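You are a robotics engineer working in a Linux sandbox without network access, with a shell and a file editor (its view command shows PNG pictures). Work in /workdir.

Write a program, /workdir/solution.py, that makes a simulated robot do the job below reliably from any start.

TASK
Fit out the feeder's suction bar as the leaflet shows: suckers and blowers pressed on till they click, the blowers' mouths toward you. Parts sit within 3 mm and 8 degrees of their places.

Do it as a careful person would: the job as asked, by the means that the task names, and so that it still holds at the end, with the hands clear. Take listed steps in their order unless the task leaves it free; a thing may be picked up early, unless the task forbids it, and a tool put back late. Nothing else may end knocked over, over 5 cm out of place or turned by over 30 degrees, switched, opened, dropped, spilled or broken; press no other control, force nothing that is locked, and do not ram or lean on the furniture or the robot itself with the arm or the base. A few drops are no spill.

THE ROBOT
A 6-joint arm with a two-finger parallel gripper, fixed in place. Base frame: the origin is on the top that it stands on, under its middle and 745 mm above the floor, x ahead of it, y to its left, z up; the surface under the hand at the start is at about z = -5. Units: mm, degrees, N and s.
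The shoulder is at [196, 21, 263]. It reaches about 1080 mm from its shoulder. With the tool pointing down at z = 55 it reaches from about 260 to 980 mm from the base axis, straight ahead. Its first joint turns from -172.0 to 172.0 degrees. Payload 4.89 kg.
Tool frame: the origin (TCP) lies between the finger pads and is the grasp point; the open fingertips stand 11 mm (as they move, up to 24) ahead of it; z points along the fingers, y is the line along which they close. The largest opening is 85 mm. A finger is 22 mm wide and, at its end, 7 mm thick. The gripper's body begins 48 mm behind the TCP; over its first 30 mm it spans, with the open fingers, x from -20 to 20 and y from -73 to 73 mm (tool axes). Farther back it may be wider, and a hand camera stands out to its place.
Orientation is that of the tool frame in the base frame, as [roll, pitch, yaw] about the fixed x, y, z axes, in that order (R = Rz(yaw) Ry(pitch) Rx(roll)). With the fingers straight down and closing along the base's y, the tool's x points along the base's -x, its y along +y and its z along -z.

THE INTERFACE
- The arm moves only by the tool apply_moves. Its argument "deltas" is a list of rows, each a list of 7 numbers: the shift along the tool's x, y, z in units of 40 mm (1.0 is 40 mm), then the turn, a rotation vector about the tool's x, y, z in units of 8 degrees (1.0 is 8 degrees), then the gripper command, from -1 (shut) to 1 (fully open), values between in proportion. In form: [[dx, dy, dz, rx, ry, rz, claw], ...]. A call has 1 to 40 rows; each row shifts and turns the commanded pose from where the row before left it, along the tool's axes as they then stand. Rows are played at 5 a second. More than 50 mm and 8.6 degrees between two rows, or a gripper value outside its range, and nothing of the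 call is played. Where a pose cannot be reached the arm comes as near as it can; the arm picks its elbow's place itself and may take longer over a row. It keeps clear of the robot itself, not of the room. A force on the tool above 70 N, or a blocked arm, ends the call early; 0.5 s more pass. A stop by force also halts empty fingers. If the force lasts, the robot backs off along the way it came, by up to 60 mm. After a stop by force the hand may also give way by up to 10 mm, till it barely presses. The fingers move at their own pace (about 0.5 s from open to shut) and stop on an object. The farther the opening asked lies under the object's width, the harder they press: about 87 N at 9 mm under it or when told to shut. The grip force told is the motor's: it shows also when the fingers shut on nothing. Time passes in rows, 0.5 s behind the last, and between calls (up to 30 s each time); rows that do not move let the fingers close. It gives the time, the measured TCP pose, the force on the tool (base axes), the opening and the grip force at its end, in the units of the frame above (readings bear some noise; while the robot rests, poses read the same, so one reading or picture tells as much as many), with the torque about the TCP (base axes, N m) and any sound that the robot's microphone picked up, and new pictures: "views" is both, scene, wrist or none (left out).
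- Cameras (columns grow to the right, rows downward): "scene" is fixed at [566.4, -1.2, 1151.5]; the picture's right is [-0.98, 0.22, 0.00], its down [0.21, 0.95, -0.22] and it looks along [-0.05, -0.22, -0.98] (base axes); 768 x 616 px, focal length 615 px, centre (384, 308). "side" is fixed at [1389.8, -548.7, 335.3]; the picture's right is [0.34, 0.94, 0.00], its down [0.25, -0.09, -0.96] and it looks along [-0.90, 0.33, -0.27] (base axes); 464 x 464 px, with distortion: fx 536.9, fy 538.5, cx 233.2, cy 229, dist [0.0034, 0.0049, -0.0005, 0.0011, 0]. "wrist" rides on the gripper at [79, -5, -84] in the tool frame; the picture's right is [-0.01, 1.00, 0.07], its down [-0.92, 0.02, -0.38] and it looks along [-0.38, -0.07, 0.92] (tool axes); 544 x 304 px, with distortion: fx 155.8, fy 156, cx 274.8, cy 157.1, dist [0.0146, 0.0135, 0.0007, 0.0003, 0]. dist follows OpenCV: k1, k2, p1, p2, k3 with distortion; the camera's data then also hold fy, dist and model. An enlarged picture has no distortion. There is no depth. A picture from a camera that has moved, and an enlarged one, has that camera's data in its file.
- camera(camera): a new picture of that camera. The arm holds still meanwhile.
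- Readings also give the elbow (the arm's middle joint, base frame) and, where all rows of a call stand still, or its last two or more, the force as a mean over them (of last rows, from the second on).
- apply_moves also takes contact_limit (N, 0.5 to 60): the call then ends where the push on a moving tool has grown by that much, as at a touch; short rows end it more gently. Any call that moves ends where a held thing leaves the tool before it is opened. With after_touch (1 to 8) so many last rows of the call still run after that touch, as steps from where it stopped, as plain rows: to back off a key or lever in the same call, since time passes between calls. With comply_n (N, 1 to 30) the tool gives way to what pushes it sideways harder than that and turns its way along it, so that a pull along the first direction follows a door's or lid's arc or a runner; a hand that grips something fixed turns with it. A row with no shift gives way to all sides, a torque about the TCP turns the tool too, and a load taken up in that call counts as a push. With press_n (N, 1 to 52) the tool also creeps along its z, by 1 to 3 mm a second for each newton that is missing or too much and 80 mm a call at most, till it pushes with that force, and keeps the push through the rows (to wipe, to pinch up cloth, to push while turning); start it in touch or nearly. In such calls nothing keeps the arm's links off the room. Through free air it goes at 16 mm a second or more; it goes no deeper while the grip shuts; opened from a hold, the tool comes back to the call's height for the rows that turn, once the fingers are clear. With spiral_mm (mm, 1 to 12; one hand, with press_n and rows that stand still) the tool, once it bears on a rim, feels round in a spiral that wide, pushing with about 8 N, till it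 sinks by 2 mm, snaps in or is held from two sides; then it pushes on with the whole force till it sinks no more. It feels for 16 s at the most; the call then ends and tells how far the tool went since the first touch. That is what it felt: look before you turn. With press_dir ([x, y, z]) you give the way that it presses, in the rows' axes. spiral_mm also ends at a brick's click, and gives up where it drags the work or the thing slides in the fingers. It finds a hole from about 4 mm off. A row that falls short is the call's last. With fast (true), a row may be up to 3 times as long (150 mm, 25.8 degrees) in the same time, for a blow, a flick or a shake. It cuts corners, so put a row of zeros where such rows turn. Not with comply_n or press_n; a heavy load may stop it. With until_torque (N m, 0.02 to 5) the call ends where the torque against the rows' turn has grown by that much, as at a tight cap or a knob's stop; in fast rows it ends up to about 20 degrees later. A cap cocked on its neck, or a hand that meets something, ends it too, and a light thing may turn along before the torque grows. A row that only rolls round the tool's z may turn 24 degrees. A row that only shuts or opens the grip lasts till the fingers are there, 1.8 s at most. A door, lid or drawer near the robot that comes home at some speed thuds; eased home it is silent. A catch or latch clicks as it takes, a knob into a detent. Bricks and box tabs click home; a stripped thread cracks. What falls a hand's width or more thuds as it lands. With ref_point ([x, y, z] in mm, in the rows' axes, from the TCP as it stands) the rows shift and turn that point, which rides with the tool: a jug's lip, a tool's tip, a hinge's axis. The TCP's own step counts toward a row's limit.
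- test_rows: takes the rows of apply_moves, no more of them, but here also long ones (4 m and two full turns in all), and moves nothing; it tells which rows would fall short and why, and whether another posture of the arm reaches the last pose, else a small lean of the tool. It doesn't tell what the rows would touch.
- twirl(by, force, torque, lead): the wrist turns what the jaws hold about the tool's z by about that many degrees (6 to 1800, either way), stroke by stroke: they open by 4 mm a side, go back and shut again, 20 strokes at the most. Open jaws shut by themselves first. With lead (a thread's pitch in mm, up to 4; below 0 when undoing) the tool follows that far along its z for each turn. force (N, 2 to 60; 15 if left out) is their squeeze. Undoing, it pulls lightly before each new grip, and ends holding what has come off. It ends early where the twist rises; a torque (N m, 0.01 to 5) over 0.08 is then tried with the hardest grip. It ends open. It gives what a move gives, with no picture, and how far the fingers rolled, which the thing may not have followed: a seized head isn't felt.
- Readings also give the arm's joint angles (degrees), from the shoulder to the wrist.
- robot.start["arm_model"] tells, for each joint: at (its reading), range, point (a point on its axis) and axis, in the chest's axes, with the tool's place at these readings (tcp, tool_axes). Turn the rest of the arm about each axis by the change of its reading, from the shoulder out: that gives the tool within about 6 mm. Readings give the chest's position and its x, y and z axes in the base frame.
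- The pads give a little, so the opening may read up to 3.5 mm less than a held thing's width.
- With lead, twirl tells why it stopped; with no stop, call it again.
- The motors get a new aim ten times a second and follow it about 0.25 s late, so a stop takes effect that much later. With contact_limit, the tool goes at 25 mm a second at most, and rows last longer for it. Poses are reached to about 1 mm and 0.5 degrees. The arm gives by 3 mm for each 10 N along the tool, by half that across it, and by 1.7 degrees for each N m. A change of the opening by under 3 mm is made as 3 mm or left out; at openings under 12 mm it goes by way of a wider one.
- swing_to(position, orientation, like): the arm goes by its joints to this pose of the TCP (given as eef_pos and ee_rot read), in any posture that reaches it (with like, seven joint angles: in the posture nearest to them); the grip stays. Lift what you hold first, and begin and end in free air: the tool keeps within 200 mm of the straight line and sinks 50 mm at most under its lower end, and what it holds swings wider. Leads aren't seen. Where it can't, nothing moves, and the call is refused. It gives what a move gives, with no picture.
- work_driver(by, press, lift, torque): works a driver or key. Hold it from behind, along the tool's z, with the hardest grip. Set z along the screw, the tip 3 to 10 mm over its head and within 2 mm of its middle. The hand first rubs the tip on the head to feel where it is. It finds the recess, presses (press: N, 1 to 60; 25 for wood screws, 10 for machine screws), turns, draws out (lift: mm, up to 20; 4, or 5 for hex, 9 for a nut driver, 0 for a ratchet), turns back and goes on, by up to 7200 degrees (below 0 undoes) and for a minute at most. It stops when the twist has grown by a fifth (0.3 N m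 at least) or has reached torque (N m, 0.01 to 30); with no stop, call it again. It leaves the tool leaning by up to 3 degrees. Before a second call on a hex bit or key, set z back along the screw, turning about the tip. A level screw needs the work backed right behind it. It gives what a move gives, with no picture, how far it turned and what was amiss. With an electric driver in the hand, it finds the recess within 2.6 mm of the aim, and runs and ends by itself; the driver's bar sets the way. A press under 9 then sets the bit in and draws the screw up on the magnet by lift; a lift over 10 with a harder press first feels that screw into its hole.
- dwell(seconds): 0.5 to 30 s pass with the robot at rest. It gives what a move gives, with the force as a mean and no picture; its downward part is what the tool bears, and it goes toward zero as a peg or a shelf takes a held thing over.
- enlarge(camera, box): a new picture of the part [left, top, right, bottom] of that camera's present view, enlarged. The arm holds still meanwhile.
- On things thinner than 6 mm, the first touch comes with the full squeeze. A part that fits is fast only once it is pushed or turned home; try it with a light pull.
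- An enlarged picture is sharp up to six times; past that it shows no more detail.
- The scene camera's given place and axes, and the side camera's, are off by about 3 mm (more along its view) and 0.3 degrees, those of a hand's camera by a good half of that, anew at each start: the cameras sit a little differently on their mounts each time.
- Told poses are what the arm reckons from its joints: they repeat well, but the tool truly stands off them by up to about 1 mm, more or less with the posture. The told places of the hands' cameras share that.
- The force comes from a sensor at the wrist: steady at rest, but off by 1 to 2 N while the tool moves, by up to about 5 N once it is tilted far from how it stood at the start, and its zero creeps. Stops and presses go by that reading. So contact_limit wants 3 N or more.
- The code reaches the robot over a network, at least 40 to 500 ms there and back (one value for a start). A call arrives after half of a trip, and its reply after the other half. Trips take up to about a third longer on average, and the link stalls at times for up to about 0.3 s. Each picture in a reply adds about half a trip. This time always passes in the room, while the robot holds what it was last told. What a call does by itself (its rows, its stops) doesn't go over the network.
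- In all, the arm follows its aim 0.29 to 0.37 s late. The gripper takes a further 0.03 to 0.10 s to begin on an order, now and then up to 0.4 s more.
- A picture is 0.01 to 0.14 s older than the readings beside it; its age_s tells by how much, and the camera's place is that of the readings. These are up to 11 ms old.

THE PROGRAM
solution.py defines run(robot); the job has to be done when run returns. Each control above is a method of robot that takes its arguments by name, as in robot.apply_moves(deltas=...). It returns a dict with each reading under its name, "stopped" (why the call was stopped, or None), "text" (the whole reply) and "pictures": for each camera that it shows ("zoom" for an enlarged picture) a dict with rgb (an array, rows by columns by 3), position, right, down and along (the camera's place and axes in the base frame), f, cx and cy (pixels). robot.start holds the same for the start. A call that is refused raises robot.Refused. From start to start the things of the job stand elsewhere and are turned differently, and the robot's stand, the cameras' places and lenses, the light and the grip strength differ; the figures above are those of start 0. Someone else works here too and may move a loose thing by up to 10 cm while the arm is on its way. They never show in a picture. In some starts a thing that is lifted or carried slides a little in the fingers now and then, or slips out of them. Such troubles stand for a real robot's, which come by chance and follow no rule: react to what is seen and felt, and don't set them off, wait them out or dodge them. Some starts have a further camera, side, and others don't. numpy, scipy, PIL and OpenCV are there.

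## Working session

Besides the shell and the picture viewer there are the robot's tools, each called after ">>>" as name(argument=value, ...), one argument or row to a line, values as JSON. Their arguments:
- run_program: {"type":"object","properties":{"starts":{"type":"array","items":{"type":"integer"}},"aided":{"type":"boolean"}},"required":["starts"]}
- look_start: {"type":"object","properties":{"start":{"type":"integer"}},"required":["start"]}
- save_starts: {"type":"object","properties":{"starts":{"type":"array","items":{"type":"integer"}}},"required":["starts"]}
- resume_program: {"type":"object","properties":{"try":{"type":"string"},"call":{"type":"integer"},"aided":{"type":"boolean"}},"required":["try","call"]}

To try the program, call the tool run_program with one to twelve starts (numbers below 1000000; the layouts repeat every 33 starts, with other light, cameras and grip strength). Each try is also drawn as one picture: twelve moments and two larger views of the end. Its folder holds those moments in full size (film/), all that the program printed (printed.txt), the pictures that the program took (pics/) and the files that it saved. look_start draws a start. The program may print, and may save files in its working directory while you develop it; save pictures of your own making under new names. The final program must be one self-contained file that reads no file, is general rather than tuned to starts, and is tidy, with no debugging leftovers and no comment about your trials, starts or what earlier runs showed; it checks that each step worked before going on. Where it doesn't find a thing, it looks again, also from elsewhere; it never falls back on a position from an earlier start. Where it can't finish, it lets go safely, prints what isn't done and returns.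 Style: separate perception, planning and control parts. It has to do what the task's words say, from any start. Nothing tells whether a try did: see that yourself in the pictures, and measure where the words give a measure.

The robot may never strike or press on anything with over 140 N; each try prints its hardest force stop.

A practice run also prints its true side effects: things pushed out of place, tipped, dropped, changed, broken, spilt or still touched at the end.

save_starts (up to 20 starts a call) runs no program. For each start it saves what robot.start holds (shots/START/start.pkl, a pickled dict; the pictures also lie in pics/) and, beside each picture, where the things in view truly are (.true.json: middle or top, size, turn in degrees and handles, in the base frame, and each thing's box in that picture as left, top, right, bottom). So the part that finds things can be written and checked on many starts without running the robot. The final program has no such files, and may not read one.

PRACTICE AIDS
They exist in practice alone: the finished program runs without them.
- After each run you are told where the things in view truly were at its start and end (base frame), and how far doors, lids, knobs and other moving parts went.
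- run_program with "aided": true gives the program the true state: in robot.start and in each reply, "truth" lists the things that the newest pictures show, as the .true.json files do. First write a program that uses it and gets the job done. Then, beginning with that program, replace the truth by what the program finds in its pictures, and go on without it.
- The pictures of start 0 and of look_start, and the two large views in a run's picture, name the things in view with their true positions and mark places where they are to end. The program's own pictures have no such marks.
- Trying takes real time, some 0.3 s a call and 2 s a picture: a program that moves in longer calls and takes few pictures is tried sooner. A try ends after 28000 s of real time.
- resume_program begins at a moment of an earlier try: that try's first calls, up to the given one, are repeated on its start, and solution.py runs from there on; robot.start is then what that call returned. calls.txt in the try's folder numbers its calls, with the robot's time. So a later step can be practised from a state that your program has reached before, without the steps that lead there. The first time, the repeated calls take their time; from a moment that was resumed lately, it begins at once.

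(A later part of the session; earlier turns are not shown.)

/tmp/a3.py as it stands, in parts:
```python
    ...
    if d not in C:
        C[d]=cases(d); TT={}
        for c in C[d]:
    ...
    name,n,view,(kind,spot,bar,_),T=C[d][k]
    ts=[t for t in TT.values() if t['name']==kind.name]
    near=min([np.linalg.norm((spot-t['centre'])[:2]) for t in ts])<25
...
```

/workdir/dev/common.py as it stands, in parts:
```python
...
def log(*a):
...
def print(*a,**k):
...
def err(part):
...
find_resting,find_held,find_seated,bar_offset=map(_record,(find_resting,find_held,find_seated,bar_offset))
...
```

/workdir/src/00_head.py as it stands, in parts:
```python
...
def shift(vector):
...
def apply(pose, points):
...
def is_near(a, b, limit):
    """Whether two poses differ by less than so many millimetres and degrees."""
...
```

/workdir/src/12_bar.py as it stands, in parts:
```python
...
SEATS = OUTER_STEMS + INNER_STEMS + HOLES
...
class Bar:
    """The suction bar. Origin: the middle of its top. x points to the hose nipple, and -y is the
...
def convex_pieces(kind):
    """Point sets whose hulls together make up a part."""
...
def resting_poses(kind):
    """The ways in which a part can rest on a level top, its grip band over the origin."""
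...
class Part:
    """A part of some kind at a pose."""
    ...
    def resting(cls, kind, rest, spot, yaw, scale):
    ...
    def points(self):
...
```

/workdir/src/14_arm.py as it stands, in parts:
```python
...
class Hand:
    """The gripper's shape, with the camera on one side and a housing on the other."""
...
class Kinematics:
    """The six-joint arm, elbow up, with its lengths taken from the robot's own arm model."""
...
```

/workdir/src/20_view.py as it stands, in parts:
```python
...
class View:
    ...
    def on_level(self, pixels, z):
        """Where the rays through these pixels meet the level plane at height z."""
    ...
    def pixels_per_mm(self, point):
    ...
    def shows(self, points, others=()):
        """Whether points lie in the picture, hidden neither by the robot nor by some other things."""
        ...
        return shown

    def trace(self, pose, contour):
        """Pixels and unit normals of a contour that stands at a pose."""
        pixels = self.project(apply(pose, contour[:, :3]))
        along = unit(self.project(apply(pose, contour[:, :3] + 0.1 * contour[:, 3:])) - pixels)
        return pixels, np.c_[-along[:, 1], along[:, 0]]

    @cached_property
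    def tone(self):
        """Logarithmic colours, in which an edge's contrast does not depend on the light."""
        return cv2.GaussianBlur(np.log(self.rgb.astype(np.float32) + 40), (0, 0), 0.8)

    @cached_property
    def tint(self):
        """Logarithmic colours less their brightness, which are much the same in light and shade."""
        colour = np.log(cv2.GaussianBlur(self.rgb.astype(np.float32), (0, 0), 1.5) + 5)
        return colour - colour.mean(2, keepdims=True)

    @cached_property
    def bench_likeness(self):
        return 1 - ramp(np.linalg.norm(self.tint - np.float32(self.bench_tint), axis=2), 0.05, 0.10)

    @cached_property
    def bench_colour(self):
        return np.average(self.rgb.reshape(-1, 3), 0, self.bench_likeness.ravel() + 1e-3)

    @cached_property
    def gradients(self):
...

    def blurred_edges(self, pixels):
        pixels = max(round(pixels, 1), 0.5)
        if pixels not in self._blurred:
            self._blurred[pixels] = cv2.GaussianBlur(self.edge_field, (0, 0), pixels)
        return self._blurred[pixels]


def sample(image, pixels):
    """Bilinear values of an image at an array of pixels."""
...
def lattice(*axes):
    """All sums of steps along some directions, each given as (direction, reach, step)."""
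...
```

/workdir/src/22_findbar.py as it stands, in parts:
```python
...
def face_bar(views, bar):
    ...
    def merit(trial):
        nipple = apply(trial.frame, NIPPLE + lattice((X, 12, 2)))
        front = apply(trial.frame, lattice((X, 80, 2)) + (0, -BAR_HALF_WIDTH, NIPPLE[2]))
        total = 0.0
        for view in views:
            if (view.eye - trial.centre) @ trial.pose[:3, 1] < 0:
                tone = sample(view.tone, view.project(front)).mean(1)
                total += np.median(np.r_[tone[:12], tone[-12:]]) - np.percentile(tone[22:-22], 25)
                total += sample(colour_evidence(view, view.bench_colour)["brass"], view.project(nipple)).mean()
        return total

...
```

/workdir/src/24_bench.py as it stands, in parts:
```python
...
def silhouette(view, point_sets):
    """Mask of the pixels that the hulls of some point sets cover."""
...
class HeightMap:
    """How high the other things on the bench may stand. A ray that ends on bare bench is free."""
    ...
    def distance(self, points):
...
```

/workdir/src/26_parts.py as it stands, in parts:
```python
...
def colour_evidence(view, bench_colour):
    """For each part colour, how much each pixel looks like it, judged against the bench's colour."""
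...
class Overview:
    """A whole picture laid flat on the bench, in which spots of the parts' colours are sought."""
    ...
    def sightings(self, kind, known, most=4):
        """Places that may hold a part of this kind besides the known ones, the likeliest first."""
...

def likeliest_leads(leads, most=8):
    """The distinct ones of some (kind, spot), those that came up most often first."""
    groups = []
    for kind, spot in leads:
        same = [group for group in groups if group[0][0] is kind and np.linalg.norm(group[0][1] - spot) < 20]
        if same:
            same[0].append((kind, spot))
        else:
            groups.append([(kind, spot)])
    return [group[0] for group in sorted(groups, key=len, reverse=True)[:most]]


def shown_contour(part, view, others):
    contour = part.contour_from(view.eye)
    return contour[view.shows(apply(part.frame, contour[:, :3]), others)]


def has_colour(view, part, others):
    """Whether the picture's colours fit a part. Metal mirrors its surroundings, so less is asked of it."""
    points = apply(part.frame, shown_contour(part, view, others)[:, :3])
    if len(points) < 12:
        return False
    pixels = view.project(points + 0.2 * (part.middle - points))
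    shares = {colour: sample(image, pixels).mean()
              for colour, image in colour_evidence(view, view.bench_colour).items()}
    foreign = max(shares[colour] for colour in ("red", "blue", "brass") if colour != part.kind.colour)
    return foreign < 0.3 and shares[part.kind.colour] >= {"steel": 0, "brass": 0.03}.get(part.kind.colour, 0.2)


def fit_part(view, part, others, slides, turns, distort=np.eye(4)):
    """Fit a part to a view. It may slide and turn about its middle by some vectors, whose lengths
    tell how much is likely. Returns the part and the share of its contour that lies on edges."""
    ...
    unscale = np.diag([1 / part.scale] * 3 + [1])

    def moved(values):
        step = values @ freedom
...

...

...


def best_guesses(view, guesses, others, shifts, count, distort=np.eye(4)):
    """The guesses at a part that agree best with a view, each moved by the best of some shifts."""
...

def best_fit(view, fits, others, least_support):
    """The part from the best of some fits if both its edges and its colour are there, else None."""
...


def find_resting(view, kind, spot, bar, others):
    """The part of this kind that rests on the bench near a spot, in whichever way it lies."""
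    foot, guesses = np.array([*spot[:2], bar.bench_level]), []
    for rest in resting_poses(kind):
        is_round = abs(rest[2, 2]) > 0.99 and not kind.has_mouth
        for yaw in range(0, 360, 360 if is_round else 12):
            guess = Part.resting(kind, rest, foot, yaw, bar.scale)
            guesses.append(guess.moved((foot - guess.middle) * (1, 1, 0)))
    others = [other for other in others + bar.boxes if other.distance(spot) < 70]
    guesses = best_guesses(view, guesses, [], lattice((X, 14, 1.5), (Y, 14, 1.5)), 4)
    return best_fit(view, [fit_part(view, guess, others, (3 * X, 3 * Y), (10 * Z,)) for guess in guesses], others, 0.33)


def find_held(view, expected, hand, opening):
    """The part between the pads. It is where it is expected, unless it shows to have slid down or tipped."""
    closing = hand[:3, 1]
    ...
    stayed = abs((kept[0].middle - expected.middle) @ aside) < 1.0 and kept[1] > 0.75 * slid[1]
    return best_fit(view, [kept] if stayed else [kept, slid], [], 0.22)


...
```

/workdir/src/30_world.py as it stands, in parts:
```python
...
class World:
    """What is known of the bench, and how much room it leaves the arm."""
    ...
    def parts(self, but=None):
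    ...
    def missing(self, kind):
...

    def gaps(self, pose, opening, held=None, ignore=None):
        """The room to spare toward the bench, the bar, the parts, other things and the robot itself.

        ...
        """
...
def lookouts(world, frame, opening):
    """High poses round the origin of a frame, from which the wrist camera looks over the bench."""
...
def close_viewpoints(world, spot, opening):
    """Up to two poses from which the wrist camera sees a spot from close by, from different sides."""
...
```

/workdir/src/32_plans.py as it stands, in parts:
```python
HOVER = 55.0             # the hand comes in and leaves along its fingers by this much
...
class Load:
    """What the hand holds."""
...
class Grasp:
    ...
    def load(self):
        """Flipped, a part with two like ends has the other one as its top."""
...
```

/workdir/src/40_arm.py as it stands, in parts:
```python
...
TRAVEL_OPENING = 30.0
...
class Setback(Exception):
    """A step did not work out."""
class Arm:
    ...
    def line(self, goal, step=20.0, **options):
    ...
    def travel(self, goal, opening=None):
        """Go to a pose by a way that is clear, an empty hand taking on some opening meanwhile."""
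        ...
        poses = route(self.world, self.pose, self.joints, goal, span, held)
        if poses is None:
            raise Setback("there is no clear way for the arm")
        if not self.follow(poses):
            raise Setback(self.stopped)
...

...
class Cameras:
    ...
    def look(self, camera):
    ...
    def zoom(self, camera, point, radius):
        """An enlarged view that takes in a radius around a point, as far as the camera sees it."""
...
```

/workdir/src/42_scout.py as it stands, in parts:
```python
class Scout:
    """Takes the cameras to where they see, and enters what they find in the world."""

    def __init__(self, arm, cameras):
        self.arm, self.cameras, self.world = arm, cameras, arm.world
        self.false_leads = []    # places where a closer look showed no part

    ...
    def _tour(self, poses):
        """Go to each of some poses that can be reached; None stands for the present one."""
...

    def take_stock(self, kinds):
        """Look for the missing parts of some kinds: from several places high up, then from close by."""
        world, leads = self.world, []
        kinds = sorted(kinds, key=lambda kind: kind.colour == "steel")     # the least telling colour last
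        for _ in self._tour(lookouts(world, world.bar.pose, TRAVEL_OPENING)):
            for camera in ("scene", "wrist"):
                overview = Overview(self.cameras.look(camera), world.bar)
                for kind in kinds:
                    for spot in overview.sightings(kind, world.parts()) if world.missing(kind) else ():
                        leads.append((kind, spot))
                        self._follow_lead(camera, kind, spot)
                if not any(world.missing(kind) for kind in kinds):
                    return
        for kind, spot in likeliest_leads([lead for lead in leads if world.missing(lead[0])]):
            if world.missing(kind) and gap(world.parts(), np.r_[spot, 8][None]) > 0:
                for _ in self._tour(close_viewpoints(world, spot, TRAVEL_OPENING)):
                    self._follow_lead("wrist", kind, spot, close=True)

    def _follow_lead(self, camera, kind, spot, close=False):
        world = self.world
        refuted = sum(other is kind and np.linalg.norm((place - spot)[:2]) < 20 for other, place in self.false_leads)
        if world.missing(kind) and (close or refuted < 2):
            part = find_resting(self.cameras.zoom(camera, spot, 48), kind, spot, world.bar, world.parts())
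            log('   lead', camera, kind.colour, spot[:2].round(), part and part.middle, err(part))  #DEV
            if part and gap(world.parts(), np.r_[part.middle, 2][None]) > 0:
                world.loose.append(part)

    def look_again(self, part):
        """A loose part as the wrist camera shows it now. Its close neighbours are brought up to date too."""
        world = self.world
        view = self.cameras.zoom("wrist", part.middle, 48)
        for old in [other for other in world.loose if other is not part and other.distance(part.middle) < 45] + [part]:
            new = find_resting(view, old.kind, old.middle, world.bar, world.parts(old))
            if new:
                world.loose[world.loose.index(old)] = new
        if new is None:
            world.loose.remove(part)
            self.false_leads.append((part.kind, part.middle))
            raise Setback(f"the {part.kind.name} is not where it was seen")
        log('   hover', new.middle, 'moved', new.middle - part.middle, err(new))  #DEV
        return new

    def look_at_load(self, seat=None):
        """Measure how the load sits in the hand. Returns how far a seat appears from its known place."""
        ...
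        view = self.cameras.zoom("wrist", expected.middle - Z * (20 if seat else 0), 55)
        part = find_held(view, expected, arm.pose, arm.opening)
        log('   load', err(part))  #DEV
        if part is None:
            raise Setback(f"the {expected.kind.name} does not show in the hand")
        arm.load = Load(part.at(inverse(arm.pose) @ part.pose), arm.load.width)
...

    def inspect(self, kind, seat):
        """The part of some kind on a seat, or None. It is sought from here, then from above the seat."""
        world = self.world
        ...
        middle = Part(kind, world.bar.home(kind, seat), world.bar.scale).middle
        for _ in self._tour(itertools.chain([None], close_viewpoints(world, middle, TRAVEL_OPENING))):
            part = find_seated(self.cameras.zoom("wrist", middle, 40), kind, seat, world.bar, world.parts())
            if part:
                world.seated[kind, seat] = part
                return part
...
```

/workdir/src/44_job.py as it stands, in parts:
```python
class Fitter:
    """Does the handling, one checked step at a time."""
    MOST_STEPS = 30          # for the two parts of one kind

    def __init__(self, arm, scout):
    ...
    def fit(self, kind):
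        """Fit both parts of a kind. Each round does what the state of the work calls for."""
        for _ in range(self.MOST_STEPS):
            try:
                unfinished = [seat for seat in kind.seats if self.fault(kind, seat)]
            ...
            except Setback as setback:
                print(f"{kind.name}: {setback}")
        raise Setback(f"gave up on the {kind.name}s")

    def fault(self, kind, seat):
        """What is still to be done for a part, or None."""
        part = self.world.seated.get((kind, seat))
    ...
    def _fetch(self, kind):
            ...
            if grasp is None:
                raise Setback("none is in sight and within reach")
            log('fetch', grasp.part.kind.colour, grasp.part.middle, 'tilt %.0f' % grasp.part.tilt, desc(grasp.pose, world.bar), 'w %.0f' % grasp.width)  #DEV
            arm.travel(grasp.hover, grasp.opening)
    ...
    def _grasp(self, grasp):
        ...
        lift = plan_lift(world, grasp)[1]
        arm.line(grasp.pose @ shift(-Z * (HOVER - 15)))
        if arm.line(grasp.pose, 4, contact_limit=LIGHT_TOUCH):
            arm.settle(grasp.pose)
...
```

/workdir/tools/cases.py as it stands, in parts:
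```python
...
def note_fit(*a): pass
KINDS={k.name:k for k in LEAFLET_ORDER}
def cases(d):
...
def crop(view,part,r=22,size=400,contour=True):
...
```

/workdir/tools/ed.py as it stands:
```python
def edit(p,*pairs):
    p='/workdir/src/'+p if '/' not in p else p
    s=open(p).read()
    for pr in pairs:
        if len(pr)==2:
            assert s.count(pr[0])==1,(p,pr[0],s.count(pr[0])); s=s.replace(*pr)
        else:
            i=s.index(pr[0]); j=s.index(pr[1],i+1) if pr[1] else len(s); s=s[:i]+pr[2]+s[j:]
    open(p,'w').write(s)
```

```bash
cd /workdir && sed -i 's/C\[d\]=cases(d); TT={}/C={d:cases(d)}; TT={}/; s/    ts=\[t for t in TT.values() if/    C[d][k]=None; ts=[t for t in TT.values() if/' /tmp/a3.py && export OMP_NUM_THREADS=1 OPENBLAS_NUM_THREADS=1; time python3 /tmp/a3.py
```

```text
768 brass true 15 of 16 min [0.45 0.96 0.   0.   0.14 0.  ] p20 [0.56 1.   0.02 0.   0.28 0.  ] max [0.8  1.   0.14 0.   0.97 0.01]
      false start6 0 rest 0 near [0.84 1.   0.   0.   0.93 0.  ]
      false start6 0 rest 1 near [0.41 1.   0.08 0.   0.82 0.  ]
      false start6 0 rest 1 near [0.41 1.   0.08 0.   0.82 0.  ]
768 steel true 15 of 16 min [0.52 0.9  0.27 0.   0.17 0.  ] p20 [0.57 0.93 0.34 0.   0.2  0.  ] max [0.82 1.   0.67 0.02 0.39 0.  ]
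      false start6 5 rest 0 near [0.78 0.97 0.49 0.01 0.26 0.  ]
      false start1 4 rest 1 near [0.32 1.   0.34 0.   0.39 0.  ]
      false start1 4 rest 1 near [0.32 1.   0.34 0.   0.39 0.  ]
768 black true 15 of 16 min [0.8  0.94 0.   0.01 0.79 0.  ] p20 [0.84 0.99 0.01 0.02 0.97 0.  ] max [0.99 1.   0.14 0.21 1.   0.  ]
      false start6 11 rest 0 near [0.88 1.   0.03 0.09 1.   0.  ]
      false start13 8 rest 2 near [0.66 1.   0.05 0.22 1.   0.  ]
      false start1 9 rest 2 near [0.57 0.98 0.01 0.15 0.96 0.  ]
768 blue true 14 of 16 min [0.76 0.95 0.   0.   0.98 0.  ] p20 [0.86 0.97 0.   0.   0.99 0.  ] max [0.99 1.   0.   0.   1.   0.  ]
      false start6 16 rest 0 near [0.86 1.   0.   0.   0.99 0.  ]
      false start6 15 rest 0 near [0.85 1.   0.   0.   0.99 0.  ]
      false start2 11 rest 2 near [0.6  1.   0.   0.   0.99 0.  ]
768 red true 14 of 16 min [0.64 0.93 0.01 0.   0.74 0.  ] p20 [0.7  0.97 0.01 0.   0.81 0.  ] max [0.85 1.   0.05 0.   0.88 0.  ]
      false start6 18 rest 0 near [0.8  1.   0.02 0.   0.83 0.  ]
      false start6 17 rest 0 near [0.79 1.   0.03 0.   0.85 0.  ]
      false start6 18 rest 1 near [0.55 0.95 0.18 0.04 0.72 0.  ]
544 brass true 16 of 16 min [0.38 0.54 0.   0.   0.3  0.  ] p20 [0.47 0.61 0.   0.   0.69 0.  ] max [0.95 1.   0.13 0.   0.96 0.01]
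      false start11 33 rest 1 near [0.54 1.   0.   0.   0.91 0.  ]
      false start11 33 rest 1 near [0.54 1.   0.   0.   0.91 0.  ]
      false start11 34 rest 1 near [0.44 1.   0.01 0.   0.88 0.  ]
544 steel true 15 of 15 min [0.41 0.38 0.23 0.01 0.33 0.  ] p20 [0.55 0.82 0.38 0.02 0.41 0.  ] max [0.86 1.   0.97 0.09 0.64 0.  ]
      false start1 23 rest 1 near [0.31 0.97 0.2  0.02 0.45 0.  ]
      false start1 23 rest 1 near [0.31 0.97 0.2  0.02 0.45 0.  ]
      false start2 18 rest 1 near [0.32 0.99 0.38 0.01 0.57 0.  ]
544 black true 16 of 16 min [0.49 0.57 0.   0.01 0.8  0.  ] p20 [0.55 0.8  0.01 0.05 0.97 0.  ] max [0.93 1.   0.81 0.3  1.   0.  ]
      false start3 22 rest 2 near [0.45 1.   0.01 0.02 0.97 0.  ]
      false start3 37 rest 2 near [0.44 0.98 0.01 0.2  1.   0.  ]
      false start1 47 rest 2 near [0.42 1.   0.07 0.27 0.96 0.  ]
544 blue true 16 of 16 min [0.62 0.59 0.   0.   0.94 0.  ] p20 [0.77 0.73 0.   0.   0.99 0.  ] max [0.96 1.   0.   0.   1.   0.  ]
      false start9 62 rest 2 near [0.47 0.93 0.   0.   1.   0.  ]
      false start1 28 rest 2 near [0.46 0.92 0.   0.   1.   0.  ]
      false start1 29 rest 2 near [0.41 0.96 0.   0.   1.   0.  ]
544 red true 16 of 16 min [0.48 0.45 0.   0.   0.73 0.  ] p20 [0.53 0.76 0.02 0.   0.77 0.  ] max [0.67 1.   0.15 0.   0.84 0.  ]
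      false start9 54 rest 1 near [0.37 0.93 0.31 0.05 0.6  0.  ]
      false start2 29 rest 1 near [0.26 0.94 0.21 0.04 0.69 0.  ]
      false start6 30 rest 1 near [0.3  0.87 0.2  0.05 0.64 0.  ]
real	0m42.496s
user	0m40.819s
sys	0m1.398s
```

```bash
cd /workdir && cat runs/012_start6/log.txt | head; cat > /tmp/a4.py <<'E'
import pickle,numpy as np
np.set_printoptions(precision=2,suppress=True,linewidth=200)
rows=pickle.load(open('/tmp/rows.pkl','rb'))
def score(r): return r[7]*r[8][0]
for cam in (768,544):
  for col in('brass','steel','black','blue','red'):
    best={}
    for r in rows:
        if r[2]==col and r[3]==cam and (r[:2] not in best or score(r)>score(best[r[:2]])): best[r[:2]]=r
    Tr=sorted([r for r in best.values() if r[5]],key=score); F=sorted([r for r in best.values() if not r[5]],key=lambda r:-score(r))
    print(cam,col,'near',np.array([score(r) for r in Tr[:7]]),'wrongpose',[(r[0][9:],r[1]) for r in Tr if not r[6] and not (cam==768 and r[0].endswith('6'))])
    for r in Tr[:1]: print('      true ',r[0][9:],r[1],'rest',r[4],'%.2f'%score(r),np.array([r[7],*r[8]]),'dens %.1f'%r[10])
    for r in F[:2]: print('      false',r[0][9:],r[1],'rest',r[4],'%.2f'%score(r),np.array([r[7],*r[8]]),'dens %.1f'%r[10])
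E
python3 /tmp/a4.py
```

```text
    1 bar scene [566.8 138.8  39.6] scale 0.983 support 0.98
   50 bar seen 4 [565.1 137.8  40.3] scale 0.977 support 0.70
   60 bar felt [565.1 137.8  41.9] yaw -139.1 scale 0.977 support 0.70 [-1.2  0.3 -2.1]
   60 scene offset [ 2.9 -1.   0. ] support 0.99
768 brass near [0.45 0.51 0.53 0.56 0.59 0.64 0.65] wrongpose []
      true  start1 34 rest 0 0.45 [0.45 1.   0.   0.   0.16 0.  ] dens 4.0
      false start1 1 rest 1 0.37 [0.56 0.67 0.   0.05 0.21 0.  ] dens 4.0
      false start1 35 rest 1 0.31 [0.46 0.68 0.   0.04 0.19 0.  ] dens 4.0
768 steel near [0.51 0.51 0.52 0.55 0.57 0.58 0.59] wrongpose []
      true  start11 3 rest 0 0.51 [0.54 0.93 0.67 0.   0.2  0.  ] dens 4.3
      false start6 7 rest 1 0.47 [0.47 0.99 1.   0.01 0.04 0.  ] dens 4.0
      false start13 38 rest 1 0.46 [0.55 0.83 0.74 0.12 0.2  0.05] dens 4.3
768 black near [0.77 0.8  0.84 0.85 0.85 0.88 0.88] wrongpose []
      true  start8 30 rest 0 0.77 [0.8  0.97 0.   0.01 1.   0.  ] dens 4.9
      false start6 53 rest 1 0.38 [0.6  0.64 1.   0.39 0.91 0.  ] dens 4.4
      false start6 14 rest 1 0.38 [0.59 0.64 0.99 0.38 0.89 0.  ] dens 4.4
768 blue near [0.76 0.81 0.84 0.85 0.86 0.86 0.87] wrongpose []
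      true  start8 11 rest 0 0.76 [0.76 1.   0.   0.   1.   0.  ] dens 5.0
      false start8 34 rest 1 0.21 [0.5  0.42 0.34 0.07 0.29 0.  ] dens 4.7
      false start11 32 rest 1 0.13 [0.37 0.34 0.05 0.08 0.61 0.02] dens 4.2
768 red near [0.63 0.68 0.69 0.71 0.72 0.73 0.75] wrongpose []
      true  start1 16 rest 0 0.63 [0.64 0.99 0.01 0.   0.87 0.  ] dens 4.0
544 brass near [0.27 0.3  0.33 0.42 0.44 0.46 0.46] wrongpose []
      true  start6 19 rest 0 0.27 [0.44 0.61 0.   0.   0.3  0.  ] dens 2.7
      false start1 20 rest 1 0.22 [0.47 0.46 0.   0.13 0.35 0.  ] dens 2.2
      false start1 21 rest 1 0.20 [0.41 0.49 0.   0.11 0.3  0.  ] dens 2.1
544 steel near [0.29 0.4  0.41 0.45 0.5  0.52 0.53] wrongpose []
      true  start13 18 rest 0 0.29 [0.77 0.38 0.49 0.07 0.64 0.  ] dens 1.7
      false start6 58 rest 1 0.37 [0.38 0.99 0.98 0.01 0.04 0.  ] dens 3.2
      false start8 40 rest 1 0.35 [0.4  0.88 0.99 0.1  0.09 0.  ] dens 2.0
544 black near [0.29 0.43 0.46 0.47 0.52 0.53 0.55] wrongpose [('start8', 42)]
      true  start13 33 rest 0 0.29 [0.52 0.57 0.42 0.28 1.   0.  ] dens 1.6
      false start11 23 rest 1 0.45 [0.49 0.93 0.99 0.28 0.9  0.  ] dens 1.8
      false start11 24 rest 1 0.45 [0.51 0.88 0.98 0.37 0.89 0.  ] dens 1.8
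544 blue near [0.38 0.41 0.57 0.57 0.62 0.7  0.75] wrongpose []
      true  start8 46 rest 0 0.38 [0.62 0.61 0.   0.   1.   0.  ] dens 1.8
      false start9 44 rest 1 0.29 [0.52 0.55 0.3  0.22 0.43 0.  ] dens 3.3
      false start2 44 rest 1 0.20 [0.54 0.37 0.   0.18 0.34 0.04] dens 2.3
544 red near [0.24 0.29 0.34 0.41 0.42 0.42 0.52] wrongpose []
      true  start13 60 rest 0 0.24 [0.54 0.45 0.02 0.   0.8  0.  ] dens 1.6
```

```bash
cd /workdir && cat > tools/showcase.py <<'E'
exec(open('tools/ld.py').read()); exec(open('tools/cases.py').read())
rows=pickle.load(open('/tmp/rows.pkl','rb'))
ims=[]
for a in sys.argv[1:]:
    s,k=a.split(':'); d='runs/012_start'+s; k=int(k)
    name,n,view,(kind,spot,bar,_),T=cases(d)[k]
    r=max([r for r in rows if r[:2]==(d,k)],key=lambda r:r[7]*r[8][0])
    im=crop(view,Part(kind,r[9],bar.scale),34,300); cv2.putText(im,a+' '+kind.colour,(3,15),0,.55,(0,255,255),1); ims.append(im)
while len(ims)%5: ims.append(0*ims[0])
cv2.imwrite('/tmp/m.png',np.vstack([np.hstack(ims[i:i+5]) for i in range(0,len(ims),5)]))
E
python3 tools/showcase.py 1:34 11:3 6:19 13:18 13:33 8:42 8:46 13:60 6:7 13:38 6:53 6:58 8:40 11:23 9:44
```

```text
(no output)
```

View /tmp/m.png

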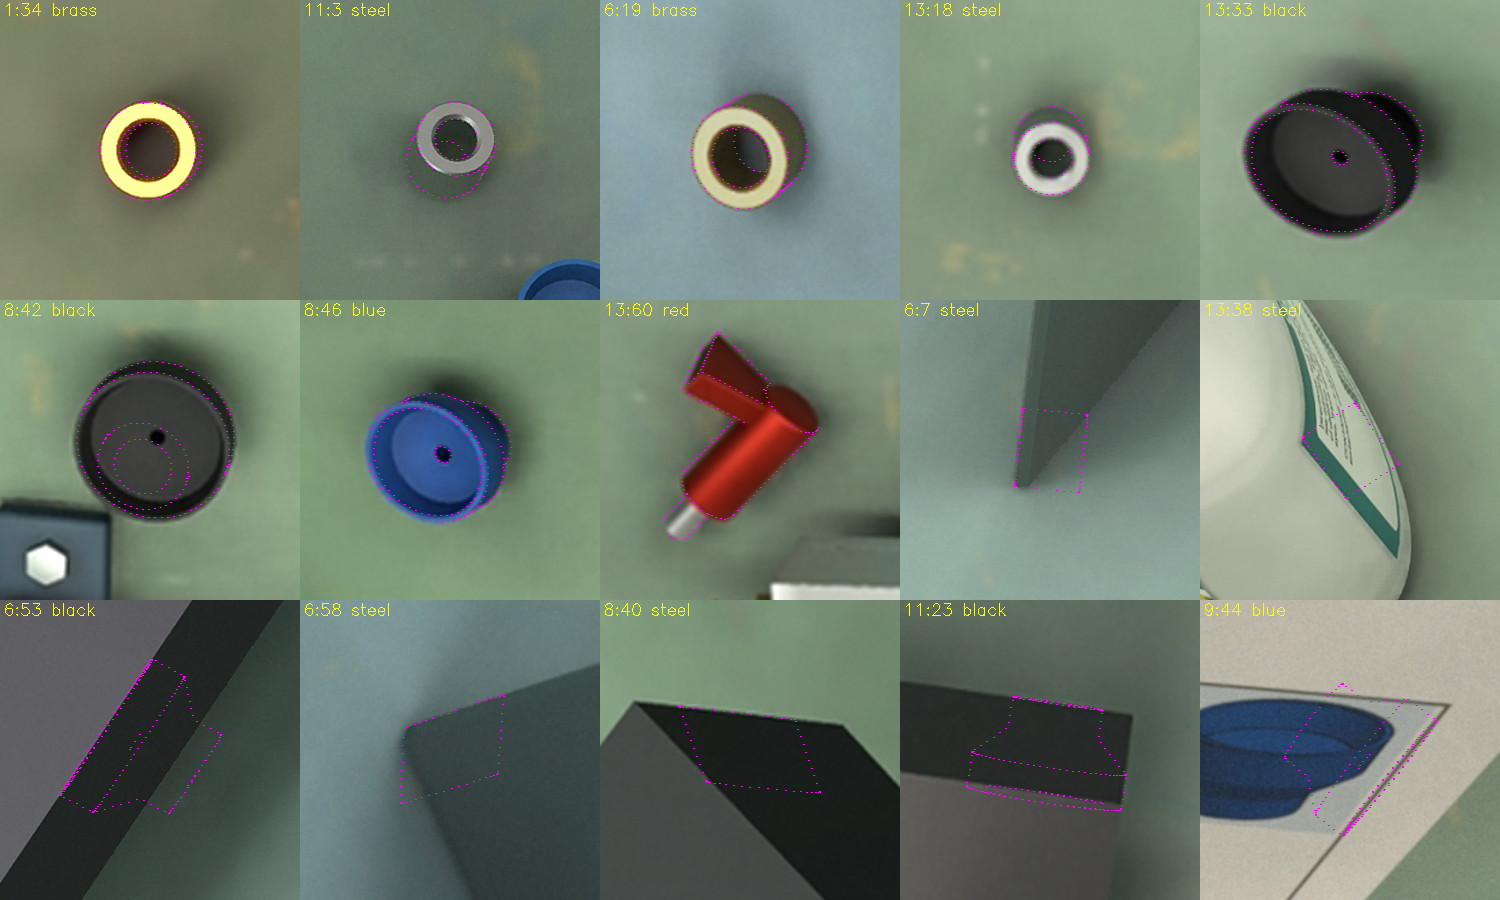

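```bash
cd /workdir && python3 - <<'E'
exec(open('/workdir/tools/ed.py').read())
edit('20_view.py',
('''    def bench_likeness(self):''','''    @cached_property
    def bench_colour''','''    def bench_likeness(self):
        """How much each pixel has the bench's tint, which may differ a little from picture to picture."""
        some = self.tint[::4, ::4].reshape(-1, 3)
        alike = some[np.linalg.norm(some - self.bench_tint, axis=1) < 0.09]
        here = np.median(alike, 0) if len(alike) > 0.2 * len(some) else self.bench_tint
        return 1 - ramp(np.linalg.norm(self.tint - np.float32(here), axis=2), 0.05, 0.10)

'''))
edit('26_parts.py',
('def likeliest_leads','def shown_contour',''),
('def fit_part(view','''def isolation(view, part, others):
    """From 1 if all that shows round a part is plain bench, to 0 if it seems a piece of something else."""
    covered = silhouette(view, [apply(part.frame, piece) for piece in convex_pieces(part.kind)])
    away = cv2.distanceTransform(np.uint8(~covered), cv2.DIST_L2, 3) / view.pixels_per_mm(part.middle)
    ring = np.argwhere((away > 2.5) & (away < 6))[::3]
    ring = tuple(ring[view.shows(view.on_level(ring[:, ::-1], part.points[:, 2].min()), others)].T)
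    if len(ring[0]) < 20:
        return 0.0
    return ramp(view.bench_likeness[ring].mean(), 0.4, 0.9) * (1 - ramp(view.sharp_edges[ring].mean(), 0.02, 0.2))


def fit_part(view'''),
('def find_resting','def find_held','''def find_resting(view, kind, spot, bar, others):
    """The part of this kind that rests on the bench near a spot, in whichever way, and how sure that is."""
    foot, fits = np.array([*spot[:2], bar.bench_level]), []
    others = [other for other in others + bar.boxes if other.distance(spot) < 70]
    for rest in resting_poses(kind):
        is_round = abs(rest[2, 2]) > 0.99 and not kind.has_mouth
        guesses = [Part.resting(kind, rest, foot, yaw, bar.scale) for yaw in range(0, 360, 360 if is_round else 12)]
        guesses = [guess.moved((foot - guess.middle) * (1, 1, 0)) for guess in guesses]
        for guess in best_guesses(view, guesses, [], lattice((X, 14, 1.5), (Y, 14, 1.5)), 2):
            part, support = fit_part(view, guess, others, (3 * X, 3 * Y), (10 * Z,))
            fits.append((part, support * isolation(view, part, others)))
    return best_fit(view, fits, others)


'''),
('def best_fit','def find_resting','''def best_fit(view, fits, others):
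    """The best of some (part, merit). It has no merit unless the part's colour is there too."""
    part, merit = max(fits, key=lambda fit: fit[1], default=(None, 0.0))
    note_fit(view, part, merit, others)  #DEV
    return part, merit if merit > 0 and has_colour(view, part, others) else 0.0


'''),
('[kept, slid], [], 0.22)','[kept, slid], [])'),
('''for guess in guesses],
                    others, 0.3)''','''for guess in guesses], others)'''))
edit('20_view.py',('''    def blurred_edges''','''    @cached_property
    def sharp_edges(self):
        """From 0 on plain ground and in soft shadows to 1 beside an edge."""
        detail = np.linalg.norm(self.tone - cv2.GaussianBlur(self.tone, (0, 0), 2.0), axis=2)
        return ramp(detail / max(np.median(detail), 0.004), 3, 6)

    def blurred_edges'''))
E
cat > /tmp/a5.py <<'E'
exec(open('tools/ld.py').read()); exec(open('tools/cases.py').read())
rows=pickle.load(open('/tmp/rows.pkl','rb'))
import itertools
out=[];C={}
for (d,k),g in itertools.groupby(rows,key=lambda r:r[:2]):
    if d not in C: C={d:cases(d)}
    name,n,view,(kind,spot,bar,_),T=C[d][k]; C[d][k]=None
    for r in g:
        if r[7]<0.25: continue
        part=Part(kind,r[9],bar.scale); others=[o for o in bar.boxes if o.distance(spot)<70]
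        covered = silhouette(view, [apply(part.frame, piece) for piece in convex_pieces(part.kind)])
        away = cv2.distanceTransform(np.uint8(~covered), cv2.DIST_L2, 3) / view.pixels_per_mm(part.middle)
        ring = np.argwhere((away > 2.5) & (away < 6))[::3]
        ring = tuple(ring[view.shows(view.on_level(ring[:, ::-1], part.points[:, 2].min()), others)].T)
        if len(ring[0])<20: continue
        out.append(r[:8]+([view.bench_likeness[ring].mean(),view.sharp_edges[ring].mean()]+r[8][1:],)+r[9:])
pickle.dump(out,open('/tmp/rows2.pkl','wb'))
E
cat > /tmp/a4.py <<'E'
import pickle,numpy as np
np.set_printoptions(precision=2,suppress=True,linewidth=200)
rows=pickle.load(open('/tmp/rows2.pkl','rb'))
def ramp(v,a,b): return np.clip((v-a)/(b-a),0,1)
def score(r): return r[7]*ramp(r[8][0],.4,.9)*(1-ramp(r[8][1],.02,.2))
for cam in (768,544):
  for col in('brass','steel','black','blue','red'):
    best={}
    for r in rows:
        if r[2]==col and r[3]==cam and (r[:2] not in best or score(r)>score(best[r[:2]])): best[r[:2]]=r
    Tr=sorted([r for r in best.values() if r[5]],key=score); F=sorted([r for r in best.values() if not r[5]],key=lambda r:-score(r))
    print(cam,col,'near',np.array([score(r) for r in Tr[:6]]),'sharp',np.sort([r[8][1] for r in Tr])[::-1][:5],'wrongpose',[(r[0][9:],r[1]) for r in Tr if not r[6] and not (cam==768 and r[0].endswith('6'))])
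    for r in Tr[:1]: print('      true ',r[0][9:],r[1],'rest',r[4],'%.2f'%score(r),np.array([r[7],*r[8]]),'dens %.1f'%r[10])
    for r in F[:2]: print('      false',r[0][9:],r[1],'rest',r[4],'%.2f'%score(r),np.array([r[7],*r[8]]),'dens %.1f'%r[10])
E
export OMP_NUM_THREADS=1 OPENBLAS_NUM_THREADS=1; python3 /tmp/a5.py; python3 /tmp/a4.py
```

```text
768 brass near [0.45 0.51 0.53 0.56 0.59 0.64] sharp [0.01 0.01 0.01 0.01 0.01] wrongpose []
      true  start1 34 rest 0 0.45 [0.45 1.   0.   0.   0.   0.16 0.  ] dens 4.0
      false start1 1 rest 1 0.24 [0.56 0.76 0.09 0.   0.05 0.21 0.  ] dens 4.0
      false start1 35 rest 1 0.20 [0.46 0.77 0.09 0.   0.04 0.19 0.  ] dens 4.0
768 steel near [0.52 0.54 0.55 0.58 0.58 0.59] sharp [0.02 0.01 0.01 0.01 0.01] wrongpose []
      true  start8 26 rest 0 0.52 [0.52 1.   0.   0.33 0.   0.21 0.  ] dens 4.9
      false start6 7 rest 1 0.39 [0.47 0.99 0.05 1.   0.01 0.04 0.  ] dens 4.0
      false start6 32 rest 1 0.33 [0.47 0.83 0.05 0.99 0.02 0.03 0.  ] dens 4.0
768 black near [0.8  0.8  0.83 0.84 0.85 0.88] sharp [0.03 0.02 0.02 0.02 0.01] wrongpose []
      true  start8 30 rest 0 0.80 [0.8  0.96 0.01 0.   0.01 1.   0.  ] dens 4.9
      false start6 53 rest 1 0.24 [0.27 1.   0.04 0.94 0.41 0.21 0.  ] dens 4.4
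      false start6 14 rest 1 0.17 [0.59 0.63 0.09 0.99 0.38 0.89 0.  ] dens 4.4
768 blue near [0.7  0.76 0.77 0.84 0.84 0.85] sharp [0.06 0.06 0.02 0.02 0.01] wrongpose []
      true  start3 13 rest 0 0.70 [0.87 0.99 0.06 0.   0.   0.99 0.  ] dens 4.3
      false start8 34 rest 1 0.00 [0.46 0.41 0.19 0.37 0.08 0.27 0.  ] dens 4.7
      false start1 15 rest 0 0.00 [0.36 0.   0.12 0.   0.   0.54 0.  ] dens 4.0
768 red near [0.64 0.66 0.69 0.71 0.72 0.75] sharp [0.03 0.02 0.02 0.01 0.01] wrongpose []
      true  start1 16 rest 0 0.64 [0.64 1.   0.01 0.01 0.   0.87 0.  ] dens 4.0
544 brass near [0.38 0.43 0.44 0.46 0.46 0.47] sharp [0.11 0.09 0.09 0.05 0.04] wrongpose []
      true  start1 19 rest 0 0.38 [0.38 1.   0.01 0.   0.   0.69 0.  ] dens 2.4
      false start2 60 rest 1 0.07 [0.29 0.56 0.07 0.   0.07 0.13 0.  ] dens 1.9
      false start9 22 rest 1 0.07 [0.35 0.53 0.07 0.02 0.06 0.11 0.  ] dens 2.7
544 steel near [0.21 0.3  0.41 0.45 0.54 0.55] sharp [0.13 0.12 0.11 0.05 0.03] wrongpose []
      true  start11 18 rest 0 0.21 [0.45 1.   0.12 0.85 0.04 0.59 0.  ] dens 2.3
      false start6 58 rest 1 0.34 [0.38 1.   0.04 0.98 0.01 0.04 0.  ] dens 3.2
      false start3 34 rest 1 0.21 [0.27 0.92 0.06 0.95 0.06 0.03 0.  ] dens 2.1
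544 black near [0.2  0.2  0.43 0.49 0.49 0.5 ] sharp [0.13 0.11 0.09 0.07 0.05] wrongpose [('start13', 33)]
      true  start13 33 rest 1 0.20 [0.38 1.   0.11 0.45 0.25 0.97 0.  ] dens 1.6
      false start9 43 rest 1 0.29 [0.41 0.99 0.07 0.83 0.35 0.75 0.  ] dens 2.6
      false start13 35 rest 1 0.18 [0.62 0.59 0.06 0.28 0.39 0.48 0.  ] dens 2.2
544 blue near [0.   0.33 0.55 0.58 0.59 0.7 ] sharp [0.3  0.1  0.07 0.06 0.05] wrongpose []
      true  start13 27 rest 0 0.00 [0.86 0.98 0.3  0.   0.   0.98 0.  ] dens 1.9
      false start9 44 rest 1 0.09 [0.52 0.75 0.16 0.3  0.22 0.43 0.  ] dens 3.3
      false start1 73 rest 1 0.00 [0.32 0.39 0.05 0.   0.21 0.34 0.  ] dens 1.8
544 red near [0.   0.08 0.19 0.27 0.33 0.34] sharp [0.2  0.17 0.14 0.11 0.11] wrongpose []
      true  start13 28 rest 0 0.00 [0.61 1.   0.2  0.05 0.   0.74 0.  ] dens 1.6
```

```bash
cd /workdir && python3 - <<'E'
exec(open('/workdir/tools/ed.py').read())
edit('20_view.py',('''    @cached_property
    def sharp_edges''','    def blurred_edges',''),
('''    @cached_property
    def gradients''','''    @cached_property
    def colours(self):
        return colour_evidence(self, self.bench_colour)

    @cached_property
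    def gradients'''))
edit('22_findbar.py',('colour_evidence(view, view.bench_colour)["brass"]','view.colours["brass"]'))
edit('26_parts.py',
('''    shares = {colour: sample(image, pixels).mean()
              for colour, image in colour_evidence(view, view.bench_colour).items()}
''','''    shares = {colour: sample(image, pixels).mean() for colour, image in view.colours.items()}
'''),
('def isolation','def fit_part','''def isolation(view, part, others):
    """From 1 if a part's colour ends at its outline, with bench all round, to 0 if it is a piece of something else."""
    covered = np.uint8(silhouette(view, [apply(part.frame, piece) for piece in convex_pieces(part.kind)]))
    outside, inside = (cv2.distanceTransform(mask, cv2.DIST_L2, 3) / view.pixels_per_mm(part.middle)
                       for mask in (1 - covered, covered))

    def shown(mask, level):
        pixels = np.argwhere(mask)[::5]
        return tuple(pixels[view.shows(view.on_level(pixels[:, ::-1], level), others)].T)

    ring, body = shown((outside > 2) & (outside < 5), part.points[:, 2].min()), shown(inside > 0.8, part.middle[2])
    if min(len(ring[0]), len(body[0])) < 10:
        return 0.0
    colour = view.colours[part.kind.colour]
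    contrast = (colour[body].mean() - colour[ring].mean()) / USUAL_COLOUR_SHARE[part.kind.colour]
    return ramp(view.bench_likeness[ring].mean(), 0.55, 0.95) * ramp(contrast, 0.55, 1.0)


'''),
('def ramp(','''USUAL_COLOUR_SHARE = {"steel": 0.16, "brass": 0.12, "black": 0.75, "blue": 0.7, "red": 0.65}


def ramp('''))
E
cat > /tmp/a5.py <<'E'
exec(open('tools/ld.py').read()); exec(open('tools/cases.py').read())
rows=pickle.load(open('/tmp/rows.pkl','rb'))
import itertools
out=[];C={}
for (d,k),g in itertools.groupby(rows,key=lambda r:r[:2]):
    if d not in C: C={d:cases(d)}
    name,n,view,(kind,spot,bar,_),T=C[d][k]; C[d][k]=None
    for r in g:
        if r[7]<0.25: continue
        part=Part(kind,r[9],bar.scale); others=[o for o in bar.boxes if o.distance(spot)<70]
        out.append(r[:8]+([isolation(view,part,others)]+r[8],)+r[9:])
pickle.dump(out,open('/tmp/rows2.pkl','wb'))
E
sed -i 's/^def score.*/def score(r): return r[7]*r[8][0]/; s/,.sharp.,np.sort(\[r\[8\]\[1\] for r in Tr\])\[::-1\]\[:5\]//; /true  *.,r/d' /tmp/a4.py
export OMP_NUM_THREADS=1 OPENBLAS_NUM_THREADS=1; python3 /tmp/a5.py; python3 /tmp/a4.py
```

```text
768 brass near [0.45 0.51 0.53 0.56 0.59 0.64] wrongpose []
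      false start1 1 rest 1 0.23 [0.56 0.41 0.67 0.   0.05 0.21 0.  ] dens 4.0
      false start1 35 rest 1 0.20 [0.46 0.43 0.68 0.   0.04 0.19 0.  ] dens 4.0
768 steel near [0.52 0.52 0.54 0.58 0.58 0.59] wrongpose []
      false start13 38 rest 0 0.22 [0.45 0.5  0.82 0.78 0.12 0.24 0.04] dens 4.3
      false start11 7 rest 1 0.11 [0.28 0.38 0.82 0.84 0.03 0.15 0.  ] dens 4.5
768 black near [0.8  0.8  0.84 0.85 0.85 0.88] wrongpose []
      false start13 42 rest 1 0.07 [0.26 0.28 0.55 0.53 0.3  0.98 0.  ] dens 4.8
      false start6 14 rest 1 0.05 [0.58 0.09 0.64 1.   0.3  0.84 0.  ] dens 4.5
768 blue near [0.76 0.84 0.84 0.85 0.86 0.87] wrongpose []
      false start1 15 rest 0 0.00 [0.36 0.   0.   0.   0.   0.54 0.  ] dens 4.0
      false start2 13 rest 1 0.00 [0.35 0.   0.31 0.07 0.15 0.47 0.  ] dens 4.5
768 red near [0.64 0.68 0.69 0.71 0.72 0.75] wrongpose []
544 brass near [0.38 0.44 0.46 0.47 0.47 0.51] wrongpose []
      false start1 20 rest 1 0.00 [0.47 0.   0.46 0.   0.13 0.35 0.  ] dens 2.2
      false start1 21 rest 0 0.00 [0.3  0.   0.39 0.   0.11 0.25 0.  ] dens 2.1
544 steel near [0.41 0.45 0.53 0.54 0.55 0.56] wrongpose []
      false start13 53 rest 1 0.57 [0.61 0.93 0.54 0.51 0.11 0.32 0.09] dens 1.9
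      false start9 51 rest 1 0.36 [0.36 1.   0.7  0.61 0.24 0.42 0.  ] dens 2.5
544 black near [0.42 0.43 0.48 0.5  0.54 0.58] wrongpose [('start8', 42)]
      false start13 25 rest 1 0.35 [0.35 1.   0.44 0.91 0.26 0.96 0.  ] dens 1.4
      false start11 23 rest 1 0.12 [0.49 0.24 0.93 0.99 0.28 0.9  0.  ] dens 1.8
544 blue near [0.62 0.69 0.76 0.77 0.78 0.78] wrongpose []
      false start9 44 rest 1 0.06 [0.32 0.18 0.55 0.11 0.21 0.71 0.  ] dens 3.2
      false start1 73 rest 1 0.00 [0.32 0.   0.38 0.   0.21 0.34 0.  ] dens 1.8
544 red near [0.48 0.52 0.52 0.53 0.54 0.54] wrongpose []
```

```bash
cd /workdir && python3 - <<'E'
exec(open('/workdir/tools/ed.py').read())
edit('26_parts.py',
('''            fits.append((part, support * isolation(view, part, others)))
''','''            is_usual = abs(part.tilt - 90 * kind.has_mouth) < 10
            fits.append((part, support * isolation(view, part, others) * (1 if is_usual else 0.8)))
'''))
edit('42_scout.py',
('''    """Takes the cameras to where they see, and enters what they find in the world."""
''','''    """Takes the cameras to where they see, and enters what they find in the world."""
    SURE_FROM_AFAR, SURE_FROM_NEAR, SURE_IN_HAND = 0.4, 0.3, 0.22     # the least merits of fits
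'''),
('    def take_stock','    def look_at_load','''    def take_stock(self, kinds):
        """Look for the missing parts of some kinds: from here, from several places high up, then from close by."""
        world, leads = self.world, []
        kinds = sorted(kinds, key=lambda kind: kind.colour == "steel")     # the least telling colour last
        for _ in self._tour([None] + lookouts(world, world.bar.pose, TRAVEL_OPENING)):
            for camera in ("scene", "wrist"):
                overview = Overview(self.cameras.look(camera), world.bar)
                for kind in filter(world.missing, kinds):
                    leads += [(self._follow_lead(camera, kind, spot, self.SURE_FROM_AFAR), kind, spot)
                              for spot in overview.sightings(kind, world.parts()) if world.missing(kind)]
                if not any(map(world.missing, kinds)):
                    return
        for kind in kinds:
            for spot in likeliest_spots([(merit, spot) for merit, other, spot in leads if other is kind]):
                poses = close_viewpoints(world, spot, TRAVEL_OPENING) if world.is_vacant(spot) else ()
                for _ in self._tour(pose for pose in poses if world.missing(kind)):
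                    self._follow_lead("wrist", kind, spot, self.SURE_FROM_NEAR)

    def _follow_lead(self, camera, kind, spot, least_merit):
        """Enter the part at a spot if it shows clearly enough. Returns how clearly it does."""
        world = self.world
        refuted = sum(other.kind is kind and other.distance(spot) < 15 for other in self.false_leads)
        part, merit = find_resting(self.cameras.zoom(camera, spot, 48), kind, spot, world.bar, world.parts())
        log('   lead', camera, kind.colour, spot[:2].round(), 'merit %.2f' % merit, err(part))  #DEV
        if merit > least_merit + 0.08 * refuted and world.is_vacant(part.middle):
            world.loose.append(part)
        return merit

    def forget(self, part):
        self.world.loose.remove(part)
        self.false_leads.append(part)

    def _views_of(self, point, radius):
        """Close views of a point: first from where the hand is, then from two other sides."""
        for _ in self._tour(itertools.chain([None], close_viewpoints(self.world, point, TRAVEL_OPENING))):
            yield self.cameras.zoom("wrist", point, radius)

    def look_again(self, part):
        """A loose part as the wrist camera shows it now. Its close neighbours are brought up to date too."""
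        world = self.world
        for view in self._views_of(part.middle, 48):
            neighbours = [other for other in world.loose if other is not part and other.distance(part.middle) < 45]
            for old in neighbours + [part]:
                new, merit = find_resting(view, old.kind, old.middle, world.bar, world.parts(old))
                if merit > self.SURE_FROM_NEAR:
                    world.loose[world.loose.index(old)] = new
            if merit > self.SURE_FROM_NEAR:
                log('   hover', new.middle, 'moved', new.middle - part.middle, 'merit %.2f' % merit, err(new))  #DEV
                return new
        self.forget(part)
        raise Setback("it is not where it was seen")

'''),
('self.false_leads = []    # places where a closer look showed no part','self.false_leads = []    # parts that a closer look did not bear out'),
('''        part = find_held(''','''        part, merit = find_held('''),
('''        if part is None:
            raise Setback(f"the {expected.kind.name} does not show in the hand")''','''        if merit < self.SURE_IN_HAND:
            raise Setback("it does not show in the hand")'''),
('''        for _ in self._tour(itertools.chain([None], close_viewpoints(world, middle, TRAVEL_OPENING))):
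            part = find_seated(self.cameras.zoom("wrist", middle, 40), kind, seat, world.bar, world.parts())
            if part:
''','''        for view in self._views_of(middle, 40):
            part, merit = find_seated(view, kind, seat, world.bar, world.parts())
            if merit > self.SURE_FROM_NEAR:
'''),
('''or None. It is sought from here, then from above the seat."""''','''or None."""'''))
edit('26_parts.py',('def shown_contour','''def likeliest_spots(leads, most=4):
    """The distinct spots of some (merit, spot), those that came up most often and most clearly first."""
    groups = []
    for merit, spot in leads:
        group = next((group for group in groups if np.linalg.norm(group[1] - spot) < 20), None)
        if group:
            group[0] += merit + 0.1
        else:
            groups.append([merit, spot])
    return [spot for _, spot in sorted(groups, key=lambda group: -group[0])[:most]]


def shown_contour'''))
edit('30_world.py',('''    def gaps(self''','''    def is_vacant(self, point):
        return all(part.distance(point) > 2 for part in self.parts())

    def gaps(self'''))
edit('44_job.py',
('''                raise Setback("none is in sight and within reach")
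''','''                for part in [part for part in world.loose if part.kind is kind]:
                    self.scout.forget(part)
                raise Setback("none is in sight and within reach")
'''),
('''        arm.line(grasp.pose @ shift(-Z * (HOVER - 15)))
''','''        if not is_near(arm.pose, grasp.hover, 12):
            arm.travel(grasp.hover, grasp.opening)
        arm.line(grasp.pose @ shift(-Z * (HOVER - 15)))
'''),
('''        for _ in range(self.MOST_STEPS):
''','''        setbacks = []
        for _ in range(self.MOST_STEPS):
'''),
('''                print(f"{kind.name}: {setback}")
''','''                print(f"{kind.name}: {setback}")
                setbacks.append(str(setback))
                if setbacks.count(str(setback)) == self.MOST_REPEATS:
                    break
'''),
('''    MOST_STEPS = 30          # for the two parts of one kind
''','''    MOST_STEPS, MOST_REPEATS = 50, 7     # for the two parts of one kind, and of one and the same setback
'''))
edit('40_arm.py',('''        if poses is None:
''','''        if poses is None:
            dump(self, goal=goal, span=span)  #DEV
'''))
E
cat >> dev/common.py <<'E'
_D=[0]
def dump(arm,**more):
    w=arm.world; _D[0]+=1
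    if _D[0]>3: return
    P=lambda p:(p.kind.name,p.pose,p.scale)
    hm=w.height_map and (w.height_map.origin,w.height_map.heights,w.height_map.field.astype(np.float16))
    pickle.dump(dict(start={k:arm.robot.start[k] for k in('arm_model','chest position')},cam=w.hand.camera_pose,bar=w.bar and (w.bar.pose,w.bar.scale),hm=hm,loose=[P(p) for p in w.loose],seated=[(s.x,P(p)) for (k,s),p in w.seated.items()],pose=arm.pose,joints=arm.joints,load=arm.load and (P(arm.load.part),arm.load.width),**more),open('dump%d.pkl'%_D[0],'wb'))
E
cat >> tools/cases.py <<'E'
def undump(f):
    D=pickle.load(open(f,'rb')); P=lambda t:Part(KINDS[t[0]],t[1],t[2])
    w=World(Kinematics(D['start']),Hand(D['cam'])); w.bar=D['bar'] and Bar(*D['bar'])
    if D['hm']:
        w.height_map=HeightMap.__new__(HeightMap); w.height_map.origin,w.height_map.heights,w.height_map.field=D['hm'][0],D['hm'][1],D['hm'][2].astype(float)
    w.loose=[P(t) for t in D['loose']]; w.seated={(KINDS[t[0]],[s for s in SEATS if s.x==x][0]):P(t) for x,t in D['seated']}
    D['load']=D['load'] and Load(P(D['load'][0]),D['load'][1])
    return w,D
E
tools/build.sh
```

```text
2152 solution.py
```

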